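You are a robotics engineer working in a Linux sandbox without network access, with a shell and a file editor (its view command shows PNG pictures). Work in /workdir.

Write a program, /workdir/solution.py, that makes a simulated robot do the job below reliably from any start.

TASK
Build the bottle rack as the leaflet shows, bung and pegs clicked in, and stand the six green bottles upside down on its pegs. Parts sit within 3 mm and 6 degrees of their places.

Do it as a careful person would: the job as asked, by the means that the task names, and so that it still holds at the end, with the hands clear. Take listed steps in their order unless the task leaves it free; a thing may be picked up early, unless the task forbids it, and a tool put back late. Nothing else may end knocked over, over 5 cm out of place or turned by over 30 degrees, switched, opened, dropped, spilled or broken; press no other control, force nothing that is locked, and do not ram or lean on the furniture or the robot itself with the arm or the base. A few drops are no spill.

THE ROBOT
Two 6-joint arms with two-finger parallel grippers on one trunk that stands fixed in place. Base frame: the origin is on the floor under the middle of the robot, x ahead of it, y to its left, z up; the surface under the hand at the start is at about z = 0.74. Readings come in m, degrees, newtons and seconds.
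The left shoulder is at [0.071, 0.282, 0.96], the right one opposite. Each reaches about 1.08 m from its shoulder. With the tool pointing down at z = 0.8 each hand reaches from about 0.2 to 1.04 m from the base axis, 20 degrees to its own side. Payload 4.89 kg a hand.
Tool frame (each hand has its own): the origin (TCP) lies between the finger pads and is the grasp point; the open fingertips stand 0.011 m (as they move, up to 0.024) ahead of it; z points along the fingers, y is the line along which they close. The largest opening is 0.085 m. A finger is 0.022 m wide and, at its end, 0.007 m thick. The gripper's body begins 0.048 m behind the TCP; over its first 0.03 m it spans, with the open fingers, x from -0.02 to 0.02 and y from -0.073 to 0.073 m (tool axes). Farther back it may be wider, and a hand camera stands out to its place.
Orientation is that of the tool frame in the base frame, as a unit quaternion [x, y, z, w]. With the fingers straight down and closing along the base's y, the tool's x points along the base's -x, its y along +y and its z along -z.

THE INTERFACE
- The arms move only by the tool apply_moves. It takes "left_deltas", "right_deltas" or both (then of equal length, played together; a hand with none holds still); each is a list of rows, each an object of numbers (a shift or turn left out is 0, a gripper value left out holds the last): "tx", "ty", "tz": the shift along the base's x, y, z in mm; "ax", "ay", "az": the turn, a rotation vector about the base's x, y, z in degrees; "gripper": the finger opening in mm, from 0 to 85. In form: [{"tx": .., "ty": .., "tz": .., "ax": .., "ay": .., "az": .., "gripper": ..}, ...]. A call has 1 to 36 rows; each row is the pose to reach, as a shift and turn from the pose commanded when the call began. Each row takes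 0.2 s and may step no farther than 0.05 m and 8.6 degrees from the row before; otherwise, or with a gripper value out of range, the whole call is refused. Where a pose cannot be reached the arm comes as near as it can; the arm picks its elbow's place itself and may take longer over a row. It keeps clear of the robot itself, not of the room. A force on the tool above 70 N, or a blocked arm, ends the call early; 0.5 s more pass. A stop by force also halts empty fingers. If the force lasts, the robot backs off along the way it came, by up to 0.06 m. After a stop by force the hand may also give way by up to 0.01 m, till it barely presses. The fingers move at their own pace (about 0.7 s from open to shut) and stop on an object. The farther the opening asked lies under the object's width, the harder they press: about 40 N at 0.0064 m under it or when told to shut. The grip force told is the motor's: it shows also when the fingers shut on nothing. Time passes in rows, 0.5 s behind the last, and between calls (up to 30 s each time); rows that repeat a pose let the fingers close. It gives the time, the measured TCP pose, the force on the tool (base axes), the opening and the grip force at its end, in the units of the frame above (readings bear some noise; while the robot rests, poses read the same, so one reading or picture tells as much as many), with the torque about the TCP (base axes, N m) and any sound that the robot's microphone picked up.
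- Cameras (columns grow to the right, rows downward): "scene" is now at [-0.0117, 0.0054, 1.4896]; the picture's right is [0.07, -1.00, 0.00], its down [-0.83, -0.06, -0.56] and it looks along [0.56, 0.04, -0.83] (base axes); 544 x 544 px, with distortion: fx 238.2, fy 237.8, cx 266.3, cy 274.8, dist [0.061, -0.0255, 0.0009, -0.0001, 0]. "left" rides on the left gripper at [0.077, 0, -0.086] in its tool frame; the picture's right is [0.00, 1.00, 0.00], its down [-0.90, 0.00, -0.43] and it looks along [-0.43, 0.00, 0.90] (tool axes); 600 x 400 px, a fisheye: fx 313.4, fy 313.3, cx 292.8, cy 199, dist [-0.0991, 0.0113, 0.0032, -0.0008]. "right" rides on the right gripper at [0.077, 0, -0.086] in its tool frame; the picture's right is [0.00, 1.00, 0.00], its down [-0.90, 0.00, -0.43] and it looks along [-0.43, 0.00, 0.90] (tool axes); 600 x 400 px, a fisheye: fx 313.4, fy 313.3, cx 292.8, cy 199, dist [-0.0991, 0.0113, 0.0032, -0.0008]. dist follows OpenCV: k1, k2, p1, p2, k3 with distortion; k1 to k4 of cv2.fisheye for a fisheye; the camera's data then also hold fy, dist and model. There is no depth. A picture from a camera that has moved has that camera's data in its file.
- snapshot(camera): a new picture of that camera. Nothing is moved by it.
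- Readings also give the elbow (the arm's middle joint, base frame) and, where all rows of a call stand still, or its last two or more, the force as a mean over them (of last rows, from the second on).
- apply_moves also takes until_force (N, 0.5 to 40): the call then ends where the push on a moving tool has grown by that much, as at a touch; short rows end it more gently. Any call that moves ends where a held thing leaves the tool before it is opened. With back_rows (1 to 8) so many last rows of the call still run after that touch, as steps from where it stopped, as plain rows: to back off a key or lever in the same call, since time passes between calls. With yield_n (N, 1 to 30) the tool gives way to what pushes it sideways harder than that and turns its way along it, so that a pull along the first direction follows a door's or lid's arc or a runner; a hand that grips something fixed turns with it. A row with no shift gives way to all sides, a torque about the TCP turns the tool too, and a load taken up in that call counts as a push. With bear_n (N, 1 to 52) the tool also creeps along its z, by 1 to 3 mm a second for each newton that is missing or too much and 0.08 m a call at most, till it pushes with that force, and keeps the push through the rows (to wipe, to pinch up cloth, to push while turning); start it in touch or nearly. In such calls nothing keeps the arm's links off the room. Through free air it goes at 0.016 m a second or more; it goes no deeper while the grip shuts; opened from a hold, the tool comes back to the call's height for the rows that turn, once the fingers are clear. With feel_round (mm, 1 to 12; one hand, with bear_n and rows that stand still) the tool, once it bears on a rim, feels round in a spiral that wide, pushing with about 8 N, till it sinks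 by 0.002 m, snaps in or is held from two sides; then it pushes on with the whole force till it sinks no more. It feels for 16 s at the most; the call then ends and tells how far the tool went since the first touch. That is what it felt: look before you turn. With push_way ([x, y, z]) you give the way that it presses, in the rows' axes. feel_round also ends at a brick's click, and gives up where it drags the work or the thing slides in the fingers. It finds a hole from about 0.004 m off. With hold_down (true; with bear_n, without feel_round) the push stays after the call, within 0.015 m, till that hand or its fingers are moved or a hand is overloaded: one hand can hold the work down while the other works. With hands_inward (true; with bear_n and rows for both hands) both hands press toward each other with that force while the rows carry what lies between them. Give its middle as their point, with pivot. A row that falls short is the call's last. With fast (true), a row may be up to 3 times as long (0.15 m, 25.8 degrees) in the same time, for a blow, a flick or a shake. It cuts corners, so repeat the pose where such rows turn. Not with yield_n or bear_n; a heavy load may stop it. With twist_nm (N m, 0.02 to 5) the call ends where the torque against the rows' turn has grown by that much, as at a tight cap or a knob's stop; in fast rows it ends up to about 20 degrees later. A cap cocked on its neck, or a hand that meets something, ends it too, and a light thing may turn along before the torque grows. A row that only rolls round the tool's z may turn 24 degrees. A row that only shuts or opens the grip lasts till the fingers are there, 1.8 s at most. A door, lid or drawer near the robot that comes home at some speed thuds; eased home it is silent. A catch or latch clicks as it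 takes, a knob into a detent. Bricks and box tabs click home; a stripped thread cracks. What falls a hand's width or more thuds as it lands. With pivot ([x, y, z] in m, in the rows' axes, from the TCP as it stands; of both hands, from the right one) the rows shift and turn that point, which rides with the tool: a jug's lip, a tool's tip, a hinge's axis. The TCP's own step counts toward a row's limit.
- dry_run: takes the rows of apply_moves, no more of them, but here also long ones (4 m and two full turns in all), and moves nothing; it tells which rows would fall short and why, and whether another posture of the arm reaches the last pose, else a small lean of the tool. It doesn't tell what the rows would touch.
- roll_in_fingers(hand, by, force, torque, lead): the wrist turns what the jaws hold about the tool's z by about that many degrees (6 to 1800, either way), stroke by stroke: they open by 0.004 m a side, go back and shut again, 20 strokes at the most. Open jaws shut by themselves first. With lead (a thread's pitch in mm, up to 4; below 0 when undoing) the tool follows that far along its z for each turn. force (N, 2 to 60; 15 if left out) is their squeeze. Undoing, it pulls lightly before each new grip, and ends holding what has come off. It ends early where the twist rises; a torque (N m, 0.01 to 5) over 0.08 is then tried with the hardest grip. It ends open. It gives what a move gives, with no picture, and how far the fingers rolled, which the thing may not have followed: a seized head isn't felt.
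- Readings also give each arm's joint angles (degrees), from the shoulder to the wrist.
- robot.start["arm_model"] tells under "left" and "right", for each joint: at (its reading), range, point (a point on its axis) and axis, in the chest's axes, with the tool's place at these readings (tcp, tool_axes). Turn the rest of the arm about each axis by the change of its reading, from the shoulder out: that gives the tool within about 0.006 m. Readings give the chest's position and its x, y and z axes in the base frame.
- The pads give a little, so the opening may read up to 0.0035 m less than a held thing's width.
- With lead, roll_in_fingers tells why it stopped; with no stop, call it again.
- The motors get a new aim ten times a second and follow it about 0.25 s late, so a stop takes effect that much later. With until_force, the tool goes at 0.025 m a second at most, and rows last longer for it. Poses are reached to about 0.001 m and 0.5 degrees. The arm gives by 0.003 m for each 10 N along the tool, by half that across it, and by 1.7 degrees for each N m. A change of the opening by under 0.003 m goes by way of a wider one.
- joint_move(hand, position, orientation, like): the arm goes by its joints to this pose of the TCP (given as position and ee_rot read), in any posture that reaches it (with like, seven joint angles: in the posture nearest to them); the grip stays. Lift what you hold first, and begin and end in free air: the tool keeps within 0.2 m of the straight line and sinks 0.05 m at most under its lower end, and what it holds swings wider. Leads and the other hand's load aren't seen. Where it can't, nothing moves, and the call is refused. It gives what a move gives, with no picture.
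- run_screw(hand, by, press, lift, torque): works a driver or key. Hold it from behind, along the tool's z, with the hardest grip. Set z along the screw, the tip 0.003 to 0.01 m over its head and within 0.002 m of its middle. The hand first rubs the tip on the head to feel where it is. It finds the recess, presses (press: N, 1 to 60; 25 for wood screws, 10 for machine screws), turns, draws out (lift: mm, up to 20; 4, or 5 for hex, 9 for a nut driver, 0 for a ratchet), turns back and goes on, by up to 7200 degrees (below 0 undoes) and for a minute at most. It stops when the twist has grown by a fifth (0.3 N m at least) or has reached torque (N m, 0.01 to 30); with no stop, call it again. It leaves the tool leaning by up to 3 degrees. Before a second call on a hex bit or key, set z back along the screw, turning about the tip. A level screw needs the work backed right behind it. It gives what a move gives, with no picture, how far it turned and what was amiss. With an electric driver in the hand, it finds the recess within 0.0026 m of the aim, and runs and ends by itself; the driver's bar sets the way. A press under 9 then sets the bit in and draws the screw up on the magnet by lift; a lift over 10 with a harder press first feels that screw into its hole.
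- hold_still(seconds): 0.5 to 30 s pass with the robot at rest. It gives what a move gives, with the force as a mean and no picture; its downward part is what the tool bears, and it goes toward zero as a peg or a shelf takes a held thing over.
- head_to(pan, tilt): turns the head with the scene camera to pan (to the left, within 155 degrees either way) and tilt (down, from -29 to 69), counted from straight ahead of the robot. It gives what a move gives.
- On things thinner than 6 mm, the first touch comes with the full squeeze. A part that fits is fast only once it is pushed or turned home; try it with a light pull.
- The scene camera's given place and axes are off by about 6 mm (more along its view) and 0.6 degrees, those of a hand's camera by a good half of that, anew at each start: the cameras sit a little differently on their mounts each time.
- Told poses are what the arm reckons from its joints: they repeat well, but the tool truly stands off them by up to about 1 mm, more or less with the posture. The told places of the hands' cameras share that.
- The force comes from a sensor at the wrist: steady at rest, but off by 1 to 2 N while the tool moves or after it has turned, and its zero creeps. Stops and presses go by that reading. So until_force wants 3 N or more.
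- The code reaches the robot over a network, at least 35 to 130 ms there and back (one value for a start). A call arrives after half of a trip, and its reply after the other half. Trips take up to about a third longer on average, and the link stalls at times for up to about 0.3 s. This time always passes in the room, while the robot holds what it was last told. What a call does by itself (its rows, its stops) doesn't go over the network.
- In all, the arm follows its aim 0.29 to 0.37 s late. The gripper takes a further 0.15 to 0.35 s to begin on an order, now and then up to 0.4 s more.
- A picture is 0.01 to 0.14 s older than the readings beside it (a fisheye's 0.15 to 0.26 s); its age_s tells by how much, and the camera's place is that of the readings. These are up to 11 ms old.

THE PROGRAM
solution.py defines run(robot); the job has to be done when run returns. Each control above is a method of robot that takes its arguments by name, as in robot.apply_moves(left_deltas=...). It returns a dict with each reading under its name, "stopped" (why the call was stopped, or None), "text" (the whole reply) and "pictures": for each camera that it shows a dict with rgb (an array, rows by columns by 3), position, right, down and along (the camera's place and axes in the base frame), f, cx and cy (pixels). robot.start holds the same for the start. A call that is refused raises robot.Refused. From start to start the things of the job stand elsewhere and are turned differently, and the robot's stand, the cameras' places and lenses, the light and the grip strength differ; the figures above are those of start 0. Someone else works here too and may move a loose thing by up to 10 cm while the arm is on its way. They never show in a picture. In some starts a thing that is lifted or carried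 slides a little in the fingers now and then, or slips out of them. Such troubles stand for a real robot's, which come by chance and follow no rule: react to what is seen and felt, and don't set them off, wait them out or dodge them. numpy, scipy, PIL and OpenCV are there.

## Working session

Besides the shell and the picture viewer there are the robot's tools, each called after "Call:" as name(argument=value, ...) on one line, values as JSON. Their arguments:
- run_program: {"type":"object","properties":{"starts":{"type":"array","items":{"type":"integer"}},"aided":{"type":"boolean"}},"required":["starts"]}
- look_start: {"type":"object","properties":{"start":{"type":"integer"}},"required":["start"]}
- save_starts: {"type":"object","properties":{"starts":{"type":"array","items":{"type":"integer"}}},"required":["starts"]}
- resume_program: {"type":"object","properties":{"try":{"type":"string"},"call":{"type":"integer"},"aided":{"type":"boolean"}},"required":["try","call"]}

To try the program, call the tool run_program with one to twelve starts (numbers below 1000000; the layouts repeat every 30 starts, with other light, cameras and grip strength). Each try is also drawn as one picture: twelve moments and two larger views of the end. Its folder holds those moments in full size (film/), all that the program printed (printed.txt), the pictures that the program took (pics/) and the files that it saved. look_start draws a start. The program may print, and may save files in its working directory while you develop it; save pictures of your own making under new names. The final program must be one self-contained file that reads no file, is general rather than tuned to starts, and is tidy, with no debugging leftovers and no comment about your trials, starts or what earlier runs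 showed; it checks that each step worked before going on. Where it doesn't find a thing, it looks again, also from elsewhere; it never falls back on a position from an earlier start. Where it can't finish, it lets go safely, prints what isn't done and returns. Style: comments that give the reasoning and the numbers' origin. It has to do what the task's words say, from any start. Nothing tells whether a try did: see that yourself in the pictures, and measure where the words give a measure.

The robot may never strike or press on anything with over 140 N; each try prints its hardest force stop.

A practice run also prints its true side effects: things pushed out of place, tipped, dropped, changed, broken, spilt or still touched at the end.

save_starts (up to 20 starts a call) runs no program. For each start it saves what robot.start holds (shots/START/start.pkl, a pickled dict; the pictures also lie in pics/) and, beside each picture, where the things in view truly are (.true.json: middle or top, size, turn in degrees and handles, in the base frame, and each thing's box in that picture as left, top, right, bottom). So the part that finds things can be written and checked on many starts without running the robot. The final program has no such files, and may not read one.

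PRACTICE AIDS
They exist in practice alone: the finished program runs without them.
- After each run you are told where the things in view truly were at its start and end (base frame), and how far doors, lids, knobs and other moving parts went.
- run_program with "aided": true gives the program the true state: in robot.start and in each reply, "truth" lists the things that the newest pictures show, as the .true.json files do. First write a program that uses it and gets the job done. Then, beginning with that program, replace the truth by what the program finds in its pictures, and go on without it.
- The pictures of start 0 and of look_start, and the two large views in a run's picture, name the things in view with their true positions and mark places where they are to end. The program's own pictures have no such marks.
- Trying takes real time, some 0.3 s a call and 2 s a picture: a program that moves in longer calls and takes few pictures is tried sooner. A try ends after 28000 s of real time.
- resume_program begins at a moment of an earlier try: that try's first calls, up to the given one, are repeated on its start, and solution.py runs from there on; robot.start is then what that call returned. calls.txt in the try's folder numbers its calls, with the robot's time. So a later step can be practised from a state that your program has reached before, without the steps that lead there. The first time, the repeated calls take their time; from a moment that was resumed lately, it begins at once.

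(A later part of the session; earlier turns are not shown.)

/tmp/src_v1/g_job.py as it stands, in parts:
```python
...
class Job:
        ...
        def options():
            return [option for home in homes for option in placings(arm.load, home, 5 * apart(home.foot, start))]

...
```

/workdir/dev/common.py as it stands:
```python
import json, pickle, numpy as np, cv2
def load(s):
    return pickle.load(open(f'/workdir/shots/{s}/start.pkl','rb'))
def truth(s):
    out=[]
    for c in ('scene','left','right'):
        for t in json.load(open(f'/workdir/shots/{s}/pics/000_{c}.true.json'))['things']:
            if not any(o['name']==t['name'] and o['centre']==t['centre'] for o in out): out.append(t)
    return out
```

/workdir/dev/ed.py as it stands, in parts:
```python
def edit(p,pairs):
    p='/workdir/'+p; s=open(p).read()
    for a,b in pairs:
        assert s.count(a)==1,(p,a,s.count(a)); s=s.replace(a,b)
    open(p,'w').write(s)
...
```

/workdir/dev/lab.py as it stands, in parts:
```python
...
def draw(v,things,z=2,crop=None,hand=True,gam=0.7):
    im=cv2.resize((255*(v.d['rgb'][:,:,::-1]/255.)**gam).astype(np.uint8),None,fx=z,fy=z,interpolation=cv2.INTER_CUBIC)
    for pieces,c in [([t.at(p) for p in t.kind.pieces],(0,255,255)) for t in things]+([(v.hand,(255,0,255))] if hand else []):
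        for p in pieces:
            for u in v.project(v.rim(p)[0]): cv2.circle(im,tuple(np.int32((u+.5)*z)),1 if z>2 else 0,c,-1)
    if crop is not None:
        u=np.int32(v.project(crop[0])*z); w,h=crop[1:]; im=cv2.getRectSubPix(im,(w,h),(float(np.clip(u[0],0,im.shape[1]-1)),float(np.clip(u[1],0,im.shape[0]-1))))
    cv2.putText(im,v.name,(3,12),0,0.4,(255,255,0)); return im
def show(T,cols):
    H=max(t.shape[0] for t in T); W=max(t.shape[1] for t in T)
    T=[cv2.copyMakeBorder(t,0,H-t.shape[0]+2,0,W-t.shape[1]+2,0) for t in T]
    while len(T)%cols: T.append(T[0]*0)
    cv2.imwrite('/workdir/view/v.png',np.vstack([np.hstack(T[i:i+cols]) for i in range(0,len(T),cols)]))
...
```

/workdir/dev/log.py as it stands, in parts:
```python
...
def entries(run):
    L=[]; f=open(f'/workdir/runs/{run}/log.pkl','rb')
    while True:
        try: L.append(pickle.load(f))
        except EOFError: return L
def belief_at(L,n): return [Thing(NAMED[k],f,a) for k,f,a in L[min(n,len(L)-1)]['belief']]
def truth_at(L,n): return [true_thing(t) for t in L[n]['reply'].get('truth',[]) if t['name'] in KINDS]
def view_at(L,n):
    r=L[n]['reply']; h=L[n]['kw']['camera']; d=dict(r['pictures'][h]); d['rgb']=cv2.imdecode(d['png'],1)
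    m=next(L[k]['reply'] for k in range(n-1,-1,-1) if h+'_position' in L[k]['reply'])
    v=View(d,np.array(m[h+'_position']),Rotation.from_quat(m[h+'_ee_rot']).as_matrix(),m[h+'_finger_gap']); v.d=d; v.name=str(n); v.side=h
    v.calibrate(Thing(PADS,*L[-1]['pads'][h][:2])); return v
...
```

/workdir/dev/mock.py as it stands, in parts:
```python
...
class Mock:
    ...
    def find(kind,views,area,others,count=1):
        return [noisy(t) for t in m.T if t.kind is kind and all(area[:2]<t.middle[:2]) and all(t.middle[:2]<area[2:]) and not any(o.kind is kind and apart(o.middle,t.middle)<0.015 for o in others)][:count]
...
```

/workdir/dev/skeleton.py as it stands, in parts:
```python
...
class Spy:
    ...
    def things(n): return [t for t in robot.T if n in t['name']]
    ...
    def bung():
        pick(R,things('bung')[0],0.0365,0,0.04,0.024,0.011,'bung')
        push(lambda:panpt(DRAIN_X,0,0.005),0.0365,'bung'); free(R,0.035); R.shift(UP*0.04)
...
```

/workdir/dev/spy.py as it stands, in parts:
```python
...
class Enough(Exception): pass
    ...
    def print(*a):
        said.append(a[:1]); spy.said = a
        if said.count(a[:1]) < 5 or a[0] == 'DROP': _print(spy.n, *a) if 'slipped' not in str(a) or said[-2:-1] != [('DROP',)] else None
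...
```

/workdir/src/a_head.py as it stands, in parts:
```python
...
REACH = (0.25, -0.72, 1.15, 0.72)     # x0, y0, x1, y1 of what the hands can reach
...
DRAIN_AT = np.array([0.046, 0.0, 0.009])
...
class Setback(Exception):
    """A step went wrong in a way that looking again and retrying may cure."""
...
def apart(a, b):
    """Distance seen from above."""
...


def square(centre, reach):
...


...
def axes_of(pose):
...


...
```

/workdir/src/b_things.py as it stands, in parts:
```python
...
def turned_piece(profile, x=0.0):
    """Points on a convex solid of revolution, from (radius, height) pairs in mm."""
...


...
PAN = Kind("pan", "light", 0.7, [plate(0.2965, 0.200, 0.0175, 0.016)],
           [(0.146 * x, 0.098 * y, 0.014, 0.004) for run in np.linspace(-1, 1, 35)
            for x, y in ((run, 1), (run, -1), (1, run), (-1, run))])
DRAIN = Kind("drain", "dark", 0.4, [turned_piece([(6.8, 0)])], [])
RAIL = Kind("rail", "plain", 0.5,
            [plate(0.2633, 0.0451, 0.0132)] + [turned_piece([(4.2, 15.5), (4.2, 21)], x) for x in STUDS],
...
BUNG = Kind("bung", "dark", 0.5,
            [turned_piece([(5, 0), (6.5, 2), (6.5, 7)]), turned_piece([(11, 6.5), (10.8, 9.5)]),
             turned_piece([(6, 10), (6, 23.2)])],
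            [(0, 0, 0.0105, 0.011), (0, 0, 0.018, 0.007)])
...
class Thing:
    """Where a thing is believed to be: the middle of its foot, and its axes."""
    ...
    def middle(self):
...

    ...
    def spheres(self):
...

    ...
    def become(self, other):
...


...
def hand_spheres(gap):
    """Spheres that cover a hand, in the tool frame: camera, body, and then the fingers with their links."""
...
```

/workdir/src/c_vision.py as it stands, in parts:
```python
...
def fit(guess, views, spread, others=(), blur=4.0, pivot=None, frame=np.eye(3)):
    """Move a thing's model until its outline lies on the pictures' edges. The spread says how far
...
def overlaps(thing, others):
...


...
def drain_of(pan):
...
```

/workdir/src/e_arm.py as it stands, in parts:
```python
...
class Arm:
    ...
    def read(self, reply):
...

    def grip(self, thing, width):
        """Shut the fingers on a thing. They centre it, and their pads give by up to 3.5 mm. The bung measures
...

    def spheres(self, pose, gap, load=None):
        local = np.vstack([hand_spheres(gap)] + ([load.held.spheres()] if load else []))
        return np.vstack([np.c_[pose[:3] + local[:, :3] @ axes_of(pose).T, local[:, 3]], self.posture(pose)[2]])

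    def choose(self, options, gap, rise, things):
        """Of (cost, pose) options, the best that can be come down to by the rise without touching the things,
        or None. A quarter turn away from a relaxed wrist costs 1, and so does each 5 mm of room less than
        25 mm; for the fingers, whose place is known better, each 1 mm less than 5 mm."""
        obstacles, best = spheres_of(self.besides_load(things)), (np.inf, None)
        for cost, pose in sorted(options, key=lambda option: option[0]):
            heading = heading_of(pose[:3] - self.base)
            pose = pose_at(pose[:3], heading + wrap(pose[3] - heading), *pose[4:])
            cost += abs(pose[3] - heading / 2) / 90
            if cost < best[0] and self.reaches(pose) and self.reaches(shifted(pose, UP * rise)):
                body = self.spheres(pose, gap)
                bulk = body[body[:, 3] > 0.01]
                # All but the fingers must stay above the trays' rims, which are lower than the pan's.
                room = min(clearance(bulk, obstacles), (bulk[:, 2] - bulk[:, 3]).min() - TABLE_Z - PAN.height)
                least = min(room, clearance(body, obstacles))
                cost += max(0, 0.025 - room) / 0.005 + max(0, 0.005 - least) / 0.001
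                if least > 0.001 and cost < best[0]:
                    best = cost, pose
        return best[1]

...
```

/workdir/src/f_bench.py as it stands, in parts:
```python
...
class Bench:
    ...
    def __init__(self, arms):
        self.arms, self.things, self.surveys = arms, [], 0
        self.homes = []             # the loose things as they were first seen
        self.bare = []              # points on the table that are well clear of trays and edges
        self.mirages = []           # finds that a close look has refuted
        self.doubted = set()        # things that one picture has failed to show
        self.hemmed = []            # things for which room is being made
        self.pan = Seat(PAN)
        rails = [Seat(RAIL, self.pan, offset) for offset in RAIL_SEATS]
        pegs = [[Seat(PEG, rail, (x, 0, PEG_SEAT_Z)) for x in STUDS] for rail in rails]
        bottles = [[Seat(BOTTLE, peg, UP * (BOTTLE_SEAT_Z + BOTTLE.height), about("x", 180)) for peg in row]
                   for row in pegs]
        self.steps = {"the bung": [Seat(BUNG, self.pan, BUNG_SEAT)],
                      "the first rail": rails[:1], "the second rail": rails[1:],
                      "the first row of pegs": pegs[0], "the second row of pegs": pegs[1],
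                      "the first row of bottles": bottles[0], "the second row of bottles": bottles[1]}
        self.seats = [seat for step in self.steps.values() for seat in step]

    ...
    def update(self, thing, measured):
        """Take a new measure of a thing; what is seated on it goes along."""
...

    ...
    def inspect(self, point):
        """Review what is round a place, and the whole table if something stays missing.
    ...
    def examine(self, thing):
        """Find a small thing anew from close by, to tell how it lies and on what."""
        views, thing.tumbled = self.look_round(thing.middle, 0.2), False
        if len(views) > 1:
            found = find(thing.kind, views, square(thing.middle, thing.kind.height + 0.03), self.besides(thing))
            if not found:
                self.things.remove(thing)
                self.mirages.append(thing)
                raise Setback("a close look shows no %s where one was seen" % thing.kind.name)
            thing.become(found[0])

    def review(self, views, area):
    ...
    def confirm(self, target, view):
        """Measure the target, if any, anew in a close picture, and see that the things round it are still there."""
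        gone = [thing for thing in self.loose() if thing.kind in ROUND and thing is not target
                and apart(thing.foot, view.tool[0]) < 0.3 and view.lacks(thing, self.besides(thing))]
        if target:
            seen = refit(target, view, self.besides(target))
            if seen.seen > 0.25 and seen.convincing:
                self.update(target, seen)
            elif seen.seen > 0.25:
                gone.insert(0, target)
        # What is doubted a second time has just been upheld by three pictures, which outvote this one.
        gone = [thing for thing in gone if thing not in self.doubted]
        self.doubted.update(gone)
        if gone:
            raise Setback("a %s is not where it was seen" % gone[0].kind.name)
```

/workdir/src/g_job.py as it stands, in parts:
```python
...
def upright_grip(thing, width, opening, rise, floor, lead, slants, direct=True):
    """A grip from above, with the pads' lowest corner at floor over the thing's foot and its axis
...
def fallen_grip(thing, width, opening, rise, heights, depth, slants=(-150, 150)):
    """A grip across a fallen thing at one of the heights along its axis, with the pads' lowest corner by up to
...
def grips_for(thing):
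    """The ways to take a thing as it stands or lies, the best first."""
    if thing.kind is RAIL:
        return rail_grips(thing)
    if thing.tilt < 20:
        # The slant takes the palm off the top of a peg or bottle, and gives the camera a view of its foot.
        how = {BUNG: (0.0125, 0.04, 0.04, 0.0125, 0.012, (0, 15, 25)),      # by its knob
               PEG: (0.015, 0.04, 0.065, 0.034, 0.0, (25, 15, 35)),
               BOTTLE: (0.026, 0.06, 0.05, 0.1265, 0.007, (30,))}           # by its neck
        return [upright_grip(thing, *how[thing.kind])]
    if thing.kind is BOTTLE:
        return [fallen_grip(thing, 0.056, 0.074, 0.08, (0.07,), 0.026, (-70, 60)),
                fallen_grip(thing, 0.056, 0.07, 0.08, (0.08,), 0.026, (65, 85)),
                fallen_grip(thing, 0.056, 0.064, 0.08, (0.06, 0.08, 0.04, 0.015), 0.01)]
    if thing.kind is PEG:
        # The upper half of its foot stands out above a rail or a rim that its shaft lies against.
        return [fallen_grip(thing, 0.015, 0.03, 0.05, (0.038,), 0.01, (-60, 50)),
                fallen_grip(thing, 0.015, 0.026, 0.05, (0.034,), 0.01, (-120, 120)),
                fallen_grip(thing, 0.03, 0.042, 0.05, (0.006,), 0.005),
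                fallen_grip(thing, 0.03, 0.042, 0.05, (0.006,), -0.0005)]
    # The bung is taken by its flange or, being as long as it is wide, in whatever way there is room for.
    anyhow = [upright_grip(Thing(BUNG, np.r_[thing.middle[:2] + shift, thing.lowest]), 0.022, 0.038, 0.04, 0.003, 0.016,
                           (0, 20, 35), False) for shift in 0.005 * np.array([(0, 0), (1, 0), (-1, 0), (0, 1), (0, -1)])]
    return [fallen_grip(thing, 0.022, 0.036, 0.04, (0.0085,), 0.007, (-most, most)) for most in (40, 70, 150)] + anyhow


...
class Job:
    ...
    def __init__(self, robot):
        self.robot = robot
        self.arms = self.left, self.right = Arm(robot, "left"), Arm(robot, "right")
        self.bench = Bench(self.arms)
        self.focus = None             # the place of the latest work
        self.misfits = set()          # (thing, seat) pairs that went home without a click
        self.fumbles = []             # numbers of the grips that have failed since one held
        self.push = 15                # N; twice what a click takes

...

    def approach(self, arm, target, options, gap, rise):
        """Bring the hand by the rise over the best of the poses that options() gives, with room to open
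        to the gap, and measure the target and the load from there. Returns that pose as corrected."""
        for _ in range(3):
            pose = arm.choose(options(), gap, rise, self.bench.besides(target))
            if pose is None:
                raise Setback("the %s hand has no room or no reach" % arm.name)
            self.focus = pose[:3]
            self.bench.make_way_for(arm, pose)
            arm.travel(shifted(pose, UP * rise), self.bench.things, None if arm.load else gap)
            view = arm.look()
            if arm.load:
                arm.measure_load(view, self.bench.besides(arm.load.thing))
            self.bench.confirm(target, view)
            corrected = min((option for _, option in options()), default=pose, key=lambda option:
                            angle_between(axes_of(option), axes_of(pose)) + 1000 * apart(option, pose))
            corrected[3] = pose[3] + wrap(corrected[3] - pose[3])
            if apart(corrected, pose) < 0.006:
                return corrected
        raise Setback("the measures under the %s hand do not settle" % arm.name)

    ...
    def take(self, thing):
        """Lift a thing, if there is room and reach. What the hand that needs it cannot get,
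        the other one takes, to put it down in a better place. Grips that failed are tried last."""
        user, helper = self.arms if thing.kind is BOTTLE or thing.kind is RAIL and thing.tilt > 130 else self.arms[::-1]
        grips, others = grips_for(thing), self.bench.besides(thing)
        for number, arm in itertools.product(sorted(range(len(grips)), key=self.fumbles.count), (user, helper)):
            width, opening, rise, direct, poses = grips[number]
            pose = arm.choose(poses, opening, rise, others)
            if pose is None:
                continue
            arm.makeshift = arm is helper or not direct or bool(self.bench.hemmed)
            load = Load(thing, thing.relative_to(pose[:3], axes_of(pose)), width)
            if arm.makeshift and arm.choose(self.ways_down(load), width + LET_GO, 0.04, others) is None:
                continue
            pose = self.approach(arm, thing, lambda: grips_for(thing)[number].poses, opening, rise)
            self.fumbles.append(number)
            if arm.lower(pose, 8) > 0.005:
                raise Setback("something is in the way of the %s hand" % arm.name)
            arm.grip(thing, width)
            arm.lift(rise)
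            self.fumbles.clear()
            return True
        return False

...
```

```bash
cd /workdir && cat runs/023_start60/printed.txt; python dev/log.py 023_start60 128 168; cat dev/lab.py
```

```text
19 DROP bung right [0.74 0.06 0.83]
73 DROP bung right [ 0.81 -0.21  0.88]
93 DROP bung right [0.74 0.06 0.83]
130 DROP bung right [ 0.7  -0.09  0.83]
147 Setback: a bung is not where it was seen.
163 Setback: a bung is not where it was seen.
179 Setback: a bung is not where it was seen.
195 Setback: a bung is not where it was seen.
231 cut short
128 fetch/take/lower r 656 -311 781 10 -0 0 g40 F[0 0 0]
129 fetch/take/grip/fingers r 656 -311 781 10 0 0 g13 F[0 1 0]
130 fetch/take/lift r 656 -311 821 10 0 0 g13 F[-1  0  0]
  >> DROP bung right [ 0.7  -0.09  0.83]
131 click_in/approach/travel r 704 -88 828 18 0 -0 g38 F[-1  0  0] STOP the held thing left the tool
  >> Setback: the right hand's load slipped out.
132  r 704 -88 828 18 0 -0 g38 F[0 0 0]
133 free_empty_hands/release/fingers r 704 -88 828 17 -0 0 g52 F[0 0 0]
134 inspect/look_round/travel r 638 -46 979 -33 0 -0 g85 F[0 0 0]
135 inspect/look_round/look
136 inspect/look_round/travel r 635 -124 979 27 -0 0 g85 F[ 0  0 -1]
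137 inspect/look_round/look
138 inspect/look_round/travel r 701 -166 979 88 0 0 g85 F[-1  0  0]
139 inspect/look_round/look
        bung true [0.676, -0.184, 0.753] yaw 156 tilt 108 | err [-2 -2  1] dyaw 0.0 tilt 103
140 fetch/examine/look_round/travel r 668 -180 835 -39 -0 -0 g85 F[1 0 0]
141 fetch/examine/look_round/look (same)
142 fetch/examine/look_round/travel r 666 -188 835 21 0 -0 g85 F[0 0 0]
143 fetch/examine/look_round/look (same)
144 fetch/examine/look_round/travel r 673 -195 834 81 -0 -0 g85 F[-2 -1  0]
145 fetch/examine/look_round/look
        bung true [0.676, -0.184, 0.753] yaw 156 tilt 108 | err [-1  0  1] dyaw 0.0 tilt 101
146 fetch/take/approach/travel r 675 -180 813 93 -41 0 g36 F[-1  0  0]
147 fetch/take/approach/look (same)
  >> Setback: a bung is not where it was seen.
148  r 675 -180 813 93 -41 0 g36 F[-2 -1  0]
149 free_empty_hands/release/fingers r 675 -181 813 93 -41 0 g51 F[-2  0  0]
150 inspect/look_round/travel r 614 -131 978 -39 -0 0 g85 F[1 0 0]
151 inspect/look_round/look (same)
152 inspect/look_round/travel r 602 -208 979 21 -0 0 g85 F[0 1 0]
153 inspect/look_round/look (same)
154 inspect/look_round/travel r 664 -256 979 82 0 -0 g85 F[-1  0 -1]
155 inspect/look_round/look
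        bung true [0.676, -0.184, 0.753] yaw 156 tilt 108 | err [-1 -1  1] dyaw 0.0 tilt 101
156 fetch/examine/look_round/travel r 668 -180 834 -39 0 -0 g85 F[1 0 0]
157 fetch/examine/look_round/look (same)
158 fetch/examine/look_round/travel r 667 -189 835 21 -0 0 g85 F[0 0 0]
159 fetch/examine/look_round/look (same)
160 fetch/examine/look_round/travel r 674 -194 835 81 -0 0 g85 F[-1 -1  0]
161 fetch/examine/look_round/look
        bung true [0.676, -0.184, 0.753] yaw 156 tilt 108 | err [-1  0  1] dyaw 0.0 tilt 103
162 fetch/take/approach/travel r 675 -180 812 93 -42 -0 g36 F[-2 -1 -1]
163 fetch/take/approach/look (same)
  >> Setback: a bung is not where it was seen.
164  r 675 -180 812 93 -42 -0 g36 F[-2 -1  0]
165 free_empty_hands/release/fingers r 676 -179 812 92 -43 -0 g51 F[-2  0 -1]
166 inspect/look_round/travel r 615 -130 979 -39 0 0 g85 F[ 0  0 -1]
167 inspect/look_round/look (same)
168 inspect/look_round/travel r 602 -208 979 21 0 0 g85 F[1 0 0]
import sys,glob,pickle,time; sys.path.insert(0,'/workdir/dev')
for _f in sorted(glob.glob('/workdir/src/*.py')): exec(compile(open(_f).read(),_f,'exec'))
np.set_printoptions(precision=2,suppress=True,linewidth=200)
KINDS={'drip pan':PAN,'peg rail':RAIL,'drain bung':BUNG,'bottle peg':PEG,'stubby beer bottle':BOTTLE}
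def true_thing(t):
    k=KINDS[t['name']]; A=about('z',t['yaw'])
    if t['tilt']>170: A=A@about('x',180)
    th=Thing(k,np.array(t['centre'])-A[:,2]*t['size'][2]/2,A); th.t=t
    if t['tilt']<3: th.foot[2]=t['foot_top_z'][0]
    return th
def views(run,pat,mounts=None):
    out=[]
    for f in sorted(glob.glob(f'/workdir/runs/{run}/{pat}.pkl')):
        d=pickle.load(open(f,'rb'))
        if d['hand']=='scene': continue
        d['rgb']=cv2.imdecode(d['png'],1); p,A,g=d['arms'][d['hand']]
        v=View(d,p,A,g); v.d=d; v.name=f.split('/')[-1][:-4]; v.side=d['hand']; v.gap=g
        v.truth=[true_thing(t) for t in d['truth'] if t['name'] in KINDS]
        v.held={h:[x for x in v.truth if x.t is t][0] for h,t in d.get('held',{}).items()}
        if mounts: v.calibrate(mounts[v.side])
        out.append(v)
    return out
def draw(v,things,z=2,crop=None,hand=True,gam=0.7):
    im=cv2.resize((255*(v.d['rgb'][:,:,::-1]/255.)**gam).astype(np.uint8),None,fx=z,fy=z,interpolation=cv2.INTER_CUBIC)
    for pieces,c in [([t.at(p) for p in t.kind.pieces],(0,255,255)) for t in things]+([(v.hand,(255,0,255))] if hand else []):
        for p in pieces:
            for u in v.project(v.rim(p)[0]): cv2.circle(im,tuple(np.int32((u+.5)*z)),1 if z>2 else 0,c,-1)
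    if crop is not None:
        u=np.int32(v.project(crop[0])*z); w,h=crop[1:]; im=cv2.getRectSubPix(im,(w,h),(float(np.clip(u[0],0,im.shape[1]-1)),float(np.clip(u[1],0,im.shape[0]-1))))
    cv2.putText(im,v.name,(3,12),0,0.4,(255,255,0)); return im
def show(T,cols):
    H=max(t.shape[0] for t in T); W=max(t.shape[1] for t in T)
    T=[cv2.copyMakeBorder(t,0,H-t.shape[0]+2,0,W-t.shape[1]+2,0) for t in T]
    while len(T)%cols: T.append(T[0]*0)
    cv2.imwrite('/workdir/view/v.png',np.vstack([np.hstack(T[i:i+cols]) for i in range(0,len(T),cols)]))
RUNS=['014_start0','015_start1','015_start9','015_start14','015_start19']
def start_views(s):
    import common
    st=common.load(s); out=[]
    for h in('left','right'):
        d=st['pictures'][h]; v=View(d,np.array(st[h+'_position']),Rotation.from_quat(st[h+'_ee_rot']).as_matrix(),st[h+'_finger_gap'])
        v.d=d; v.name=f'{s} {h}'; v.side=h; v.truth=[true_thing(t) for t in common.truth(s)]; v.gap=st[h+'_finger_gap']; out.append(v)
    return out
def mounts(run): return {s:Thing(PADS,*p) for s,p in pickle.load(open('/tmp/mounts.pkl','rb'))[run].items()}
def err(f,T):
    t=min((t for t in T if t.kind is f.kind),key=lambda t:apart(t.middle,f.middle))
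    return np.r_[(f.middle-t.middle)*1000,wrap(f.yaw-t.yaw,180) if f.kind not in ROUND else f.tilt-t.t['tilt'],f.match*100,f.seen]
AREA=(0.25,-0.72,1.15,0.72)
```

```bash
cd /workdir && cat > /tmp/a.py <<'E'
import sys; sys.argv=['x']; __name__='x'
exec(open('/workdir/dev/log.py').read())
T=[]
for run,ns in (('023_start86',(102,106)),('023_start60',(145,147)),('023_start80',(120,122))):
    L=entries(run)
    for n in ns:
        v=view_at(L,n); B=[t for t in belief_at(L,n) if t.kind is BUNG]
        T.append(draw(v,B,2,crop=(B[0].middle,480,360),hand=False))
show(T,2)
E
python /tmp/a.py
```

```text
(no output)
```

View /workdir/view/v.png

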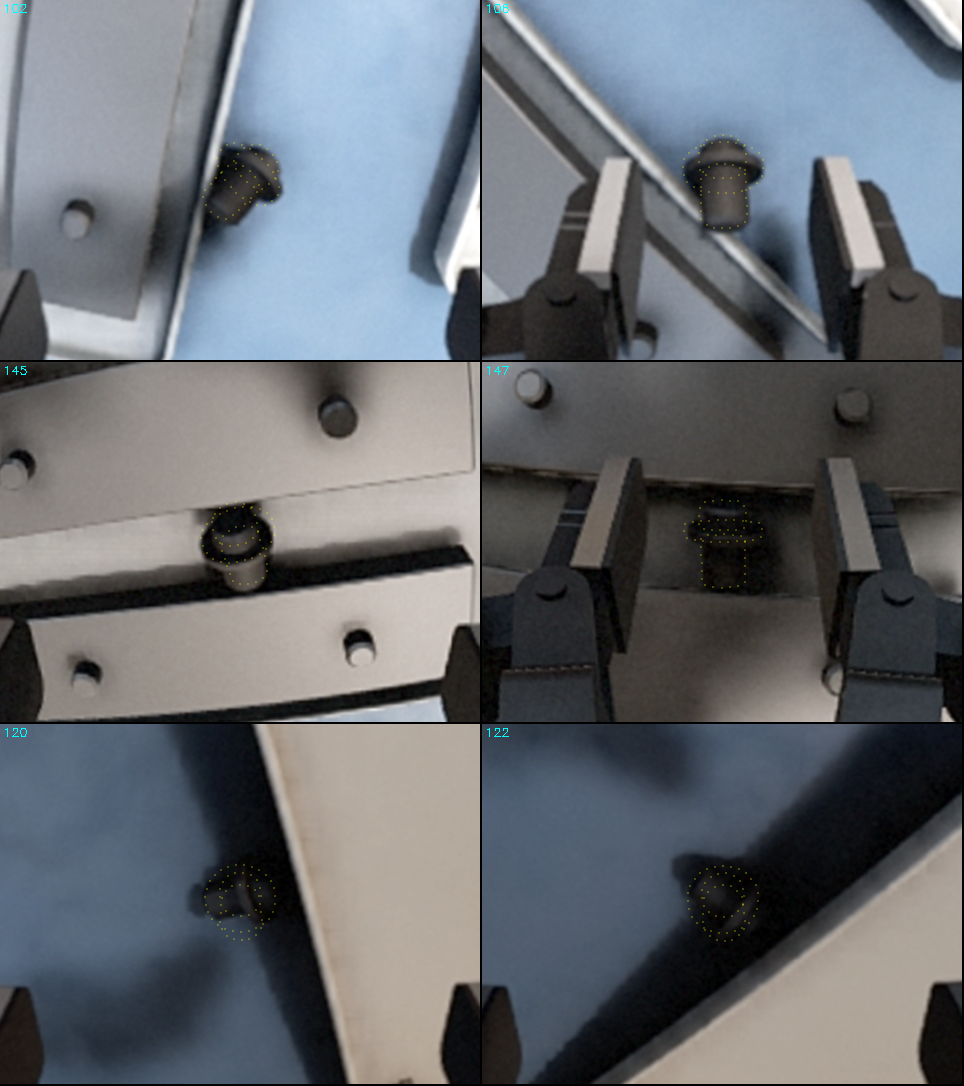

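```bash
cd /workdir && cp -r src /tmp/src_v3 && cat > /tmp/e.py <<'E'
exec(open('/workdir/dev/ed.py').read())
edit('src/b_things.py',[
("""            for x, y in ((run, 1), (run, -1), (1, run), (-1, run))])
""","""            for x, y in ((run, 1), (run, -1), (1, run), (-1, run))]
           + [(x, y, z, 0.004) for x, y, z in turned_piece([(8, 5)], DRAIN_AT[0])[::2]])      # the drain's collar
"""),
])
edit('src/e_arm.py',[
("""    def spheres(self, pose, gap, load=None):
        local = np.vstack([hand_spheres(gap)] + ([load.held.spheres()] if load else []))
""","""    def spheres(self, pose, gaps, load=None):
        local = np.vstack([hand_spheres(gap) for gap in np.ravel(gaps)] + ([load.held.spheres()] if load else []))
"""),
("""    def choose(self, options, gap, rise, things):
        \"\"\"Of (cost, pose) options, the best that can be come down to by the rise without touching the things,
        or None. A quarter turn away from a relaxed wrist costs 1, and so does each 5 mm of room less than
        25 mm; for the fingers, whose place is known better, each 1 mm less than 5 mm.\"\"\"
""","""    def choose(self, options, gaps, rise, things):
        \"\"\"Of (cost, pose) options, the best that can be come down to by the rise without touching the things at
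        any of the gaps, or None. A quarter turn away from a relaxed wrist costs 1, and so does each 5 mm of
        room less than 25 mm; for the fingers, whose place is known better, each 1 mm less than 5 mm.\"\"\"
"""),
("body = self.spheres(pose, gap)","body = self.spheres(pose, gaps)"),
])
edit('src/f_bench.py',[
("self.doubted = set()        # things that one picture has failed to show","self.doubted = []           # things, as they stood when a close picture failed to show them"),
("""            if not found:
                self.things.remove(thing)
                self.mirages.append(thing)
                raise Setback("a close look shows no %s where one was seen" % thing.kind.name)
            thing.become(found[0])
""","""            if found:
                thing.become(found[0])
            elif self.doubt(thing):
                self.things.remove(thing)
                self.mirages.append(thing)
                raise Setback("a close look shows no %s where one was seen" % thing.kind.name)

    def doubt(self, thing):
        \"\"\"Whether it counts that a close picture fails to show a thing. It does not if the thing has since been
        seen anew in that place, for then it was hidden by the hand's shadow or by a neighbour.\"\"\"
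        first = not overlaps(thing, self.doubted)
        self.doubted.append(copy.copy(thing))
        return first
"""),
("""        # What is doubted a second time has just been upheld by three pictures, which outvote this one.
        gone = [thing for thing in gone if thing not in self.doubted]
        self.doubted.update(gone)
""","""        gone = list(filter(self.doubt, gone))
"""),
])
edit('src/g_job.py',[
("""    anyhow = [upright_grip(Thing(BUNG, np.r_[thing.middle[:2] + shift, thing.lowest]), 0.022, 0.038, 0.04, 0.003, 0.016,
                           (0, 20, 35), False) for shift in 0.005 * np.array([(0, 0), (1, 0), (-1, 0), (0, 1), (0, -1)])]
    return [fallen_grip(thing, 0.022, 0.036, 0.04, (0.0085,), 0.007, (-most, most)) for most in (40, 70, 150)] + anyhow
""","""    shifts = 0.005 * np.array([(0, 0, 0), (1, 0, 0), (-1, 0, 0), (0, 1, 0), (0, -1, 0), (0, 0, 1), (0, 0, 2)])
    return ([fallen_grip(thing, 0.022, 0.036, 0.04, (0.0085,), 0.007, (-most, most)) for most in (50, 150)]
            + [upright_grip(Thing(BUNG, foot), 0.022, 0.038, 0.04, 0.003, 0.016, (0, 20, 35), False)
               for foot in np.r_[thing.middle[:2], thing.lowest] + shifts])
"""),
("self.fumbles = []             # numbers of the grips that have failed since one held","self.fumbles = []             # (number, closing line) of the grips that have failed since one held"),
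("""        for number, arm in itertools.product(sorted(range(len(grips)), key=self.fumbles.count), (user, helper)):
            width, opening, rise, direct, poses = grips[number]
            pose = arm.choose(poses, opening, rise, others)
""","""        numbers = sorted(range(len(grips)), key=[number for number, _ in self.fumbles].count)

        def weighed(grip):
            # What has stopped a finger, such as a tray's rim, is likely to stop it again within 30 degrees.
            return [(cost + 10 * sum(abs(axes_of(pose)[:, 1] @ line) > 0.87 for _, line in self.fumbles), pose)
                    for cost, pose in grip.poses]

        for number, arm in itertools.product(numbers, (user, helper)):
            width, opening, rise, direct, _ = grips[number]
            pose = arm.choose(weighed(grips[number]), (opening, width), rise, others)
"""),
("""lambda: grips_for(thing)[number].poses, opening, rise)
            self.fumbles.append(number)
""","""lambda: weighed(grips_for(thing)[number]), (opening, width), rise)
            self.fumbles.append((number, axes_of(pose)[:, 1]))
"""),
("""    def approach(self, arm, target, options, gap, rise):
        \"\"\"Bring the hand by the rise over the best of the poses that options() gives, with room to open
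        to the gap, and measure the target and the load from there. Returns that pose as corrected.\"\"\"
""","""    def approach(self, arm, target, options, gaps, rise):
        \"\"\"Bring the hand by the rise over the best of the poses that options() gives, with room for the fingers
        at these gaps, and measure the target and the load from there. Returns that pose as corrected.\"\"\"
"""),
("pose = arm.choose(options(), gap, rise,","pose = arm.choose(options(), gaps, rise,"),
("None if arm.load else gap)","None if arm.load else np.max(gaps))"),
])
E
python /tmp/e.py
cat dev/mk.sh; (sh dev/mk.sh slips=3 seed=3 moves=1 > /tmp/mk.out 2>&1 &) ; python dev/log.py 023_start39 14 80 | cut -c1-150 | head -90
```

```text
cd /workdir; (OMP_NUM_THREADS=1 timeout 560 python dev/mock.py "starts=range(0,30,2)" "$@" > /tmp/m0.txt 2>&1 & OMP_NUM_THREADS=1 timeout 560 python dev/mock.py "starts=range(1,30,2)" "$@" > /tmp/m1.txt 2>&1; wait); cat /tmp/m0.txt /tmp/m1.txt > /tmp/m2.txt
echo OK $(grep -c "OK  bad 0" /tmp/m2.txt); awk '/ bad /{p=($0!~/OK  bad 0/);k=0} p&&k++<12' /tmp/m2.txt | cut -c1-130 | grep -v "slipped out\|Not done" | head -70
14 survey/look
        bung true [0.697, -0.086, 0.752] yaw -106 tilt 0 | err [ -10 -267    0] dyaw 0.0 tilt 60
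15 fetch/examine/look_round/travel r 682 -345 835 -54 0 0 g85 F[-1 -1 -2]
16 fetch/examine/look_round/look (same)
17 fetch/examine/look_round/travel r 678 -355 835 6 -0 0 g85 F[0 0 0]
18 fetch/examine/look_round/look (same)
19 fetch/examine/look_round/travel r 684 -361 835 66 -0 -0 g85 F[2 1 2]
20 fetch/examine/look_round/look
        bung true [0.697, -0.086, 0.752] yaw -106 tilt 0 | err [  -9 -268    4] dyaw 0.0 tilt 56
21 fetch/take/approach/travel r 694 -361 812 130 35 -0 g38 F[2 1 4]
22 fetch/take/approach/look (same)
  >> Setback: a bung is not where it was seen.
23  r 694 -361 812 130 35 -0 g38 F[2 1 4]
24 free_empty_hands/release/fingers r 694 -361 812 130 35 -0 g53 F[2 1 4]
25 inspect/look_round/travel r 649 -298 979 -55 0 -0 g85 F[-1 -1 -2]
26 inspect/look_round/look (same)
27 inspect/look_round/travel r 616 -368 980 5 -0 0 g85 F[0 0 0]
28 inspect/look_round/look (same)
29 inspect/look_round/travel r 662 -432 979 65 0 0 g85 F[2 1 2]
30 inspect/look_round/look
31 fetch/examine/look_round/travel r 691 -82 834 -32 -0 -0 g85 F[-1 -1 -2]
32 fetch/examine/look_round/look
        bung true [0.715, -0.018, 0.752] yaw -122 tilt 0 | err [-17 -68   0] dyaw 0.0 tilt 0
33 fetch/examine/look_round/travel r 690 -91 835 28 0 -0 g85 F[1 1 0]
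34 fetch/examine/look_round/look (same)
35 fetch/examine/look_round/travel r 698 -95 834 88 -0 0 g85 F[2 1 2]
36 fetch/examine/look_round/look
        bung true [0.715, -0.018, 0.752] yaw -122 tilt 0 | err [ 0 -4  1] dyaw 0.0 tilt 31
37 fetch/take/approach/travel r 715 -24 809 80 -16 -0 g36 F[2 1 2]
38 fetch/take/approach/look
        bung true [0.715, -0.018, 0.752] yaw -122 tilt 0 | err [ 2 -7  1] dyaw 0.0 tilt 31
39 fetch/take/lower r 717 -26 769 83 -16 0 g36 F[0 0 0]
40 fetch/take/grip/fingers r 717 -26 769 83 -16 0 g20 F[0 0 0]
41 fetch/take/lift r 717 -26 809 83 -16 0 g20 F[0 0 0]
42 set_down/approach/travel r 661 -3 805 20 15 0 g20 F[-2 -1 -1]
43 set_down/approach/look
        bung true [0.675, 0.002, 0.796] yaw 171 tilt 35 | err [-5 -2 -4] dyaw 0.0 tilt 0
44 set_down/lower r 661 -3 766 20 14 -0 g20 F[0 0 1] STOP stopped in row 11 (right hand): the forc
45 set_down/lower r 661 -3 766 20 14 -0 g20 F[0 0 1] STOP stopped in row 3 (right hand): the force
46 set_down/release/fingers r 661 -3 766 20 14 -0 g32 F[0 0 0]
47 set_down/lift r 661 -4 826 20 15 0 g32 F[0 0 0]
48 fetch/examine/look_round/travel r 662 4 835 -26 0 0 g85 F[-1  0 -2]
49 fetch/examine/look_round/look
        bung true [0.677, -0.003, 0.752] yaw 161 tilt 50 | err [-7  3  0] dyaw 0.0 tilt 0
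50 fetch/examine/look_round/travel r 662 -5 834 34 -0 0 g85 F[1 0 0]
51 fetch/examine/look_round/look (same)
52 fetch/examine/look_round/travel r 671 -9 834 95 0 -0 g85 F[2 2 2]
53 fetch/examine/look_round/look
54 fetch/take/approach/travel r 678 -2 809 66 22 -0 g36 F[1 1 2]
55 fetch/take/approach/look
56 fetch/take/lower r 677 -4 769 66 22 -0 g36 F[0 0 0]
57 fetch/take/grip/fingers r 677 -3 769 66 22 0 g22 F[0 0 0]
58 fetch/take/lift r 676 -3 809 66 22 0 g22 F[0 0 0]
59 set_down/approach/travel r 684 6 801 19 -30 -0 g22 F[ 1  0 -2]
60 set_down/approach/look
61 set_down/lower r 683 5 766 20 -30 -0 g22 F[0 0 1] STOP stopped in row 10 (right hand): the forc
62 set_down/lower r 683 5 766 20 -30 -0 g22 F[0 0 1] STOP stopped in row 2 (right hand): the force
63 set_down/release/fingers r 684 5 767 20 -30 0 g34 F[0 0 0]
64 set_down/lift r 683 5 826 20 -30 -0 g34 F[ 0  0 -1]
65 fetch/examine/look_round/travel r 662 4 834 -26 -0 0 g85 F[-2 -1 -1]
66 fetch/examine/look_round/look
67 fetch/examine/look_round/travel r 663 -6 834 34 0 -0 g85 F[-1  0  0]
68 fetch/examine/look_round/look
69 fetch/examine/look_round/travel r 671 -9 835 94 0 -0 g85 F[1 0 2]
70 fetch/examine/look_round/look
71 fetch/take/approach/travel r 671 -1 816 21 -0 -0 g40 F[-1 -1  0]
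72 fetch/take/approach/look
73 fetch/take/lower r 670 -0 777 20 0 0 g40 F[0 0 0]
74 fetch/take/grip/fingers r 670 -0 777 20 0 0 g13 F[0 1 0]
75 fetch/take/lift r 670 -1 817 20 0 0 g13 F[0 0 0]
76 click_in/approach/travel r 449 27 832 26 0 0 g13 F[0 0 0]
77 click_in/approach/look
  >> DROP bung right [0.45 0.03 0.79]
78 click_in/move_exactly r 450 27 795 27 1 0 g38 F[0 1 0] STOP the held thing left the tool
  >> Setback: the right hand's load slipped out.
79  r 450 27 795 27 0 0 g38 F[0 0 0]
80 free_empty_hands/release/fingers r 450 27 795 27 0 -0 g52 F[0 0 0]
```

```bash
cd /workdir && cat > /tmp/a.py <<'E'
import sys; sys.argv=['x']; __name__='x'
exec(open('/workdir/dev/log.py').read())
T=[]
L=entries('023_start39')
for n,m in ((8,15),(10,15),(16,21),(20,21),(8,31),(12,31),(32,37),(36,37),(38,39)):
    v=view_at(L,n); B=[t for t in belief_at(L,m) if t.kind is BUNG]
    T.append(draw(v,B,2 if n>14 else 4,crop=(B[0].middle,360,300),hand=False))
show(T,3)
E
python /tmp/a.py
```

```text
(no output)
```

View /workdir/view/v.png

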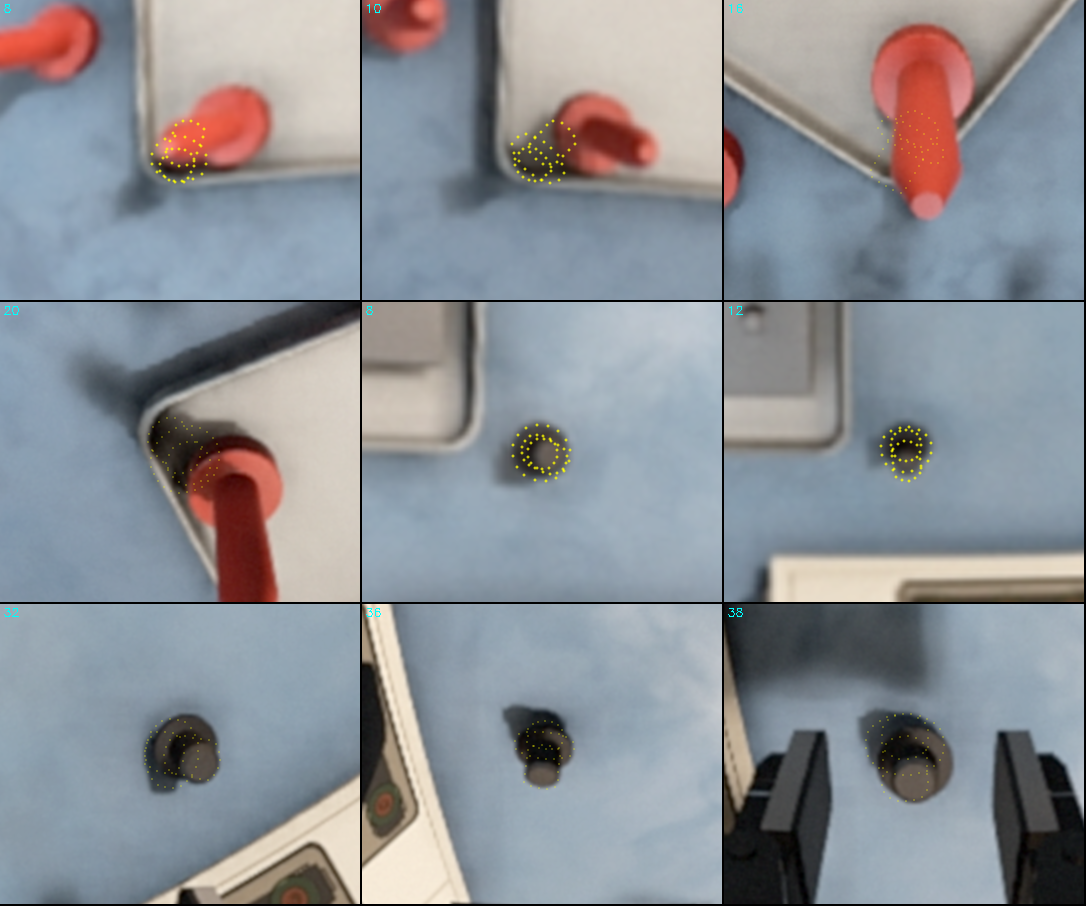

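```bash
cd /workdir && cat /tmp/mk.out; nproc; cat dev/reg.py; cat > dev/bung.py <<'E'
"""bung.py collect | run : bung finder against truth over all logged groups of pictures"""
import sys; args=sys.argv[1:]; __name__='x'
exec(open('/workdir/dev/log.py').read())
import os
def groups(L):
    G=[]; cur=None
    for e in L[1:]:
        st='/'.join(e['stack']); tag='survey' if 'survey' in st else 'examine' if 'examine' in st else 'inspect' if 'inspect' in st else None
        if cur and (tag!=cur[0] or len(cur[1])>=(7 if tag=='survey' else 3)): G.append(cur); cur=None
        if tag and e['call']=='snapshot':
            cur=cur or (tag,[]); cur[1].append(e['n'])
    return [g for g in G if len(g[1])>1]
def cases(pattern='0*'):
    for f in sorted(glob.glob(f'/workdir/runs/{pattern}/log.pkl')):
        run=f.split('/')[-2]; L=entries(run)
        for tag,ns in groups(L):
            T=[[t for t in truth_at(L,n) if t.kind is BUNG] for n in ns]; T=[t[0] for t in T if t]
            if len(T)<2 or apart(T[0].t['centre'],T[-1].t['centre'])>.002: continue
            B=belief_at(L,ns[-1]+1); pan=[b for b in B if b.kind is PAN]
            if not pan or apart(drain_of(pan[0]).foot,T[-1].t['centre'])<.004 and T[-1].t['centre'][2]<.759: continue
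            if run=='023_start80' and ns[0]>60: continue
            yield run,tag,ns,[view_at(L,n) for n in ns],[b for b in B if b.kind is not BUNG],T[-1]
def area_of(tag,t): return REACH if tag=='survey' else square(np.array(t.t['centre']),.3 if tag=='inspect' else .053)
def decoys(V,B,tag):
    d=[fit(drain_of(p),V,(2,2,0,0,0,0)) for p in B if p.kind is PAN]; return [x for x in d if x.certain and tag!='examine']
if args and args[0]=='run':
    for i,(run,tag,ns,V,B,t) in enumerate(cases()):
        if i%int(args[2])!=int(args[1]): continue
        t0=time.time(); F=find(BUNG,V,area_of(tag,t),B+decoys(V,B,tag))
        s='%s %s %d true tilt %d'%(run,tag,ns[-1],t.t['tilt'])
        if not F: print('NONE',s); continue
        d=(F[0].middle-t.t['centre'])*1000; dt=F[0].tilt-t.t['tilt']
        print('FALSE' if np.hypot(*d[:2])>12 else 'POSE' if abs(dt)>(20 if t.t['tilt']>5 else 1) or np.hypot(*d[:2])>4 else 'ok',s,'err',d.round(),'tilt %d match %.2f  %.0fs'%(F[0].tilt,F[0].match,time.time()-t0),flush=True)
E
cat > dev/bung.sh <<'E'
cd /workdir; for i in 0 1; do OMP_NUM_THREADS=1 python dev/bung.py run $i 2 > /tmp/b$i.txt 2>&1 & done; wait; cat /tmp/b0.txt /tmp/b1.txt | sort > /tmp/b.txt; awk '{print $1,$3}' /tmp/b.txt | sort | uniq -c; grep -v "^ok" /tmp/b.txt | grep -v "POSE.*inspect.*true tilt [1-9]"
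E
```

```text
2
"""vision regression on logged runs: reg.py survey|hover [gain=1] [runs=pattern]"""
exec(open('/workdir/dev/log.py').read().split("if __name__")[0])
import common,os
A=dict(gain='1',runs='01[68]_*'); A.update(x.split('=') for x in sys.argv[2:]); GAIN=float(A['gain'])
def small(run):
    f=f'/tmp/small_{run}.pkl'
    if not os.path.exists(f): pickle.dump(entries(run)[:345],open(f,'wb'))
    L=pickle.load(open(f,'rb'))
    if GAIN!=1:
        for e in L:
            for p in e['reply']['pictures'].values(): p['png']=cv2.imencode('.bmp',np.uint8(np.clip(cv2.imdecode(p['png'],1)*GAIN,0,255)))[1]
    return L
runs=[r.split('/')[-1] for r in sorted(glob.glob('/workdir/runs/'+A['runs']))]; rng=np.random.default_rng(0); S={}
def note(k,run,n,e): S.setdefault(k,[]).append((run[4:],n,e))
for run in runs:
    if GAIN>1 and run.endswith('t12'): continue
    L=small(run)
    if sys.argv[1]=='survey':
        V=[view_at(L,n) for n in range(15) if L[n]['call']=='snapshot']; T=[true_thing(t) for t in common.truth(int(run.split('start')[1])%30)]
        for h in('left','right'):
            p=seeming_pads([v for v in V if v.side==h]); note('pads',run,h,np.r_[(p.foot-L[-1]['pads'][h][0])*1000,0,p.match*100,p.seen])
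            for v in V:
                if v.side==h: v.calibrate(p)
        b=Bench([]); b.review(V,REACH)
        if b.missing(): print(run,'missing',[k.name for k in b.missing()])
        if b.pan.thing and abs(wrap(b.pan.thing.yaw-T[0].yaw))>5: print(run,'PAN YAW')
        for t in b.things:
            if t.kind is not LEAFLET: note(t.kind.name,run,0,err(t,T))
    else:
        for e in L[:-1]:
            n=e['n']; st=e['stack']
            if e['call']!='snapshot' or 'approach' not in st or 'set_down' in st: continue
            v=view_at(L,n); T=truth_at(L,n); B=belief_at(L,n+1); held=B[e['loads'][v.side]] if v.side in e['loads'] else None
            if held:
                h=min((t for t in T if t.kind is held.kind),key=lambda t:np.linalg.norm(t.middle-held.middle)); T.remove(h)
                kinds=[{BUNG:PAN,RAIL:PAN,PEG:RAIL,BOTTLE:PEG}[held.kind]]
            else: kinds=[BUNG,PEG,RAIL,BOTTLE]
            t=min((t for t in T if t.kind in kinds),key=lambda t:min(apart(t.at((x,0,0)),v.tool[0]) for x in(STUDS if t.kind is RAIL and held else [0])),default=None)
            if t is None or t.t['tilt']>0 or t.kind is BUNG and t.foot[2]>.745: continue
            g=Thing(t.kind,t.foot+np.r_[rng.normal(0,0.002,2),0],t.axes); O=[o for o in T if o is not t]+([held] if held else [])
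            f=refit(g,v,O); Y=about('z',pose_of(*v.tool)[3]); loc=(np.r_[v.tool[0][:2],t.foot[2]]-t.foot)@t.axes
            note(t.kind.name+(' under '+held.kind.name if held else ''),run,n,np.r_[Y.T@(f.at(loc)-t.at(loc))*1000,wrap(f.yaw-t.yaw),f.match*100,f.seen])
            for o in T:
                if o.kind in ROUND and o.t['tilt']==0 and o.foot[2]<0.75 and apart(o.foot,v.tool[0])<.3 and o is not t and v.lacks(o,[x for x in O+[t] if x is not o]): print('   lacks',run,n,o.kind.name)
for k,R in S.items():
    E=np.array([r[2] for r in R]); o=np.argsort(E[:,4])[:3]; w=np.argsort(-np.abs(E[:,:3]).max(1))[:2]
    print(k.ljust(17),len(E),'mean',E.mean(0)[:5].round(1),'sd',E.std(0)[:4].round(1),'| worst',*['%s:%s %s'%(R[i][0][5:],R[i][1],E[i,:4].round(1)) for i in w],'| low',*['%s:%s %d'%(R[i][0][5:],R[i][1],E[i,4]) for i in o])
```

```bash
cd /workdir && sleep 240; cat /tmp/mk.out
```

```text
(no output)
```

```bash
cd /workdir && sleep 100; cat /tmp/mk.out; time sh dev/bung.sh
```

```text
Still running in the background as job /tmp/bash_jobs.1000/2e86889f7df6 (pid 7484).
```

```bash
cd /workdir && cat /tmp/bash_jobs.1000/2e86889f7df6/stdout; wc -l /tmp/b0.txt /tmp/b1.txt; tail -3 /tmp/b0.txt; top -bn1 | head -15; free -m
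```

```text
   92 /tmp/b0.txt
   72 /tmp/b1.txt
  164 total
ok 023_start86 inspect 188 true tilt 49 err [ 0.  0. -0.] tilt 45 match 0.81  3s
ok 023_start86 inspect 206 true tilt 49 err [ 0. -0. -0.] tilt 48 match 0.78  3s
ok 023_start86 inspect 224 true tilt 49 err [-1. -0. -0.] tilt 45 match 0.78  3s
top - 08:19:22 up  6:36,  0 users,  load average: 1.01, 1.30, 1.57
Tasks: 84 total, 2 running, 82 sleep, 0 d-sleep, 0 stopped, 0 zombie
%Cpu(s): 51.2 us,  0.0 sy,  0.0 ni, 48.8 id,  0.0 wa,  0.0 hi,  0.0 si,  0.0 st 
MiB Mem :   3984.7 total,   3008.5 free,    589.3 used,    618.4 buff/cache     
MiB Swap:      0.0 total,      0.0 free,      0.0 used.   3395.5 avail Mem 

  PID USER      PR  NI    VIRT    RES    SHR S  %CPU  %MEM     TIME+ COMMAND
 7491 agent     20   0  697376 321408  49720 R  98.8   7.9  17:37.14 python3.13
    1 root      10 -10   66644  13880   9968 S   0.0   0.3   1:41.90 process_a+
    2 root      20   0       0      0      0 S   0.0   0.0   0:00.01 kthreadd
    3 root      20   0       0      0      0 S   0.0   0.0   0:00.00 pool_work+
    4 root       0 -20       0      0      0 I   0.0   0.0   0:00.00 kworker/R+
    5 root       0 -20       0      0      0 I   0.0   0.0   0:00.00 kworker/R+
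    6 root       0 -20       0      0      0 I   0.0   0.0   0:00.00 kworker/R+
    7 root       0 -20       0      0      0 I   0.0   0.0   0:00.00 kworker/R+
               total        used        free      shared  buff/cache   available
Mem:            3984         589        3008          13         618        3395
Swap:              0           0           0
```

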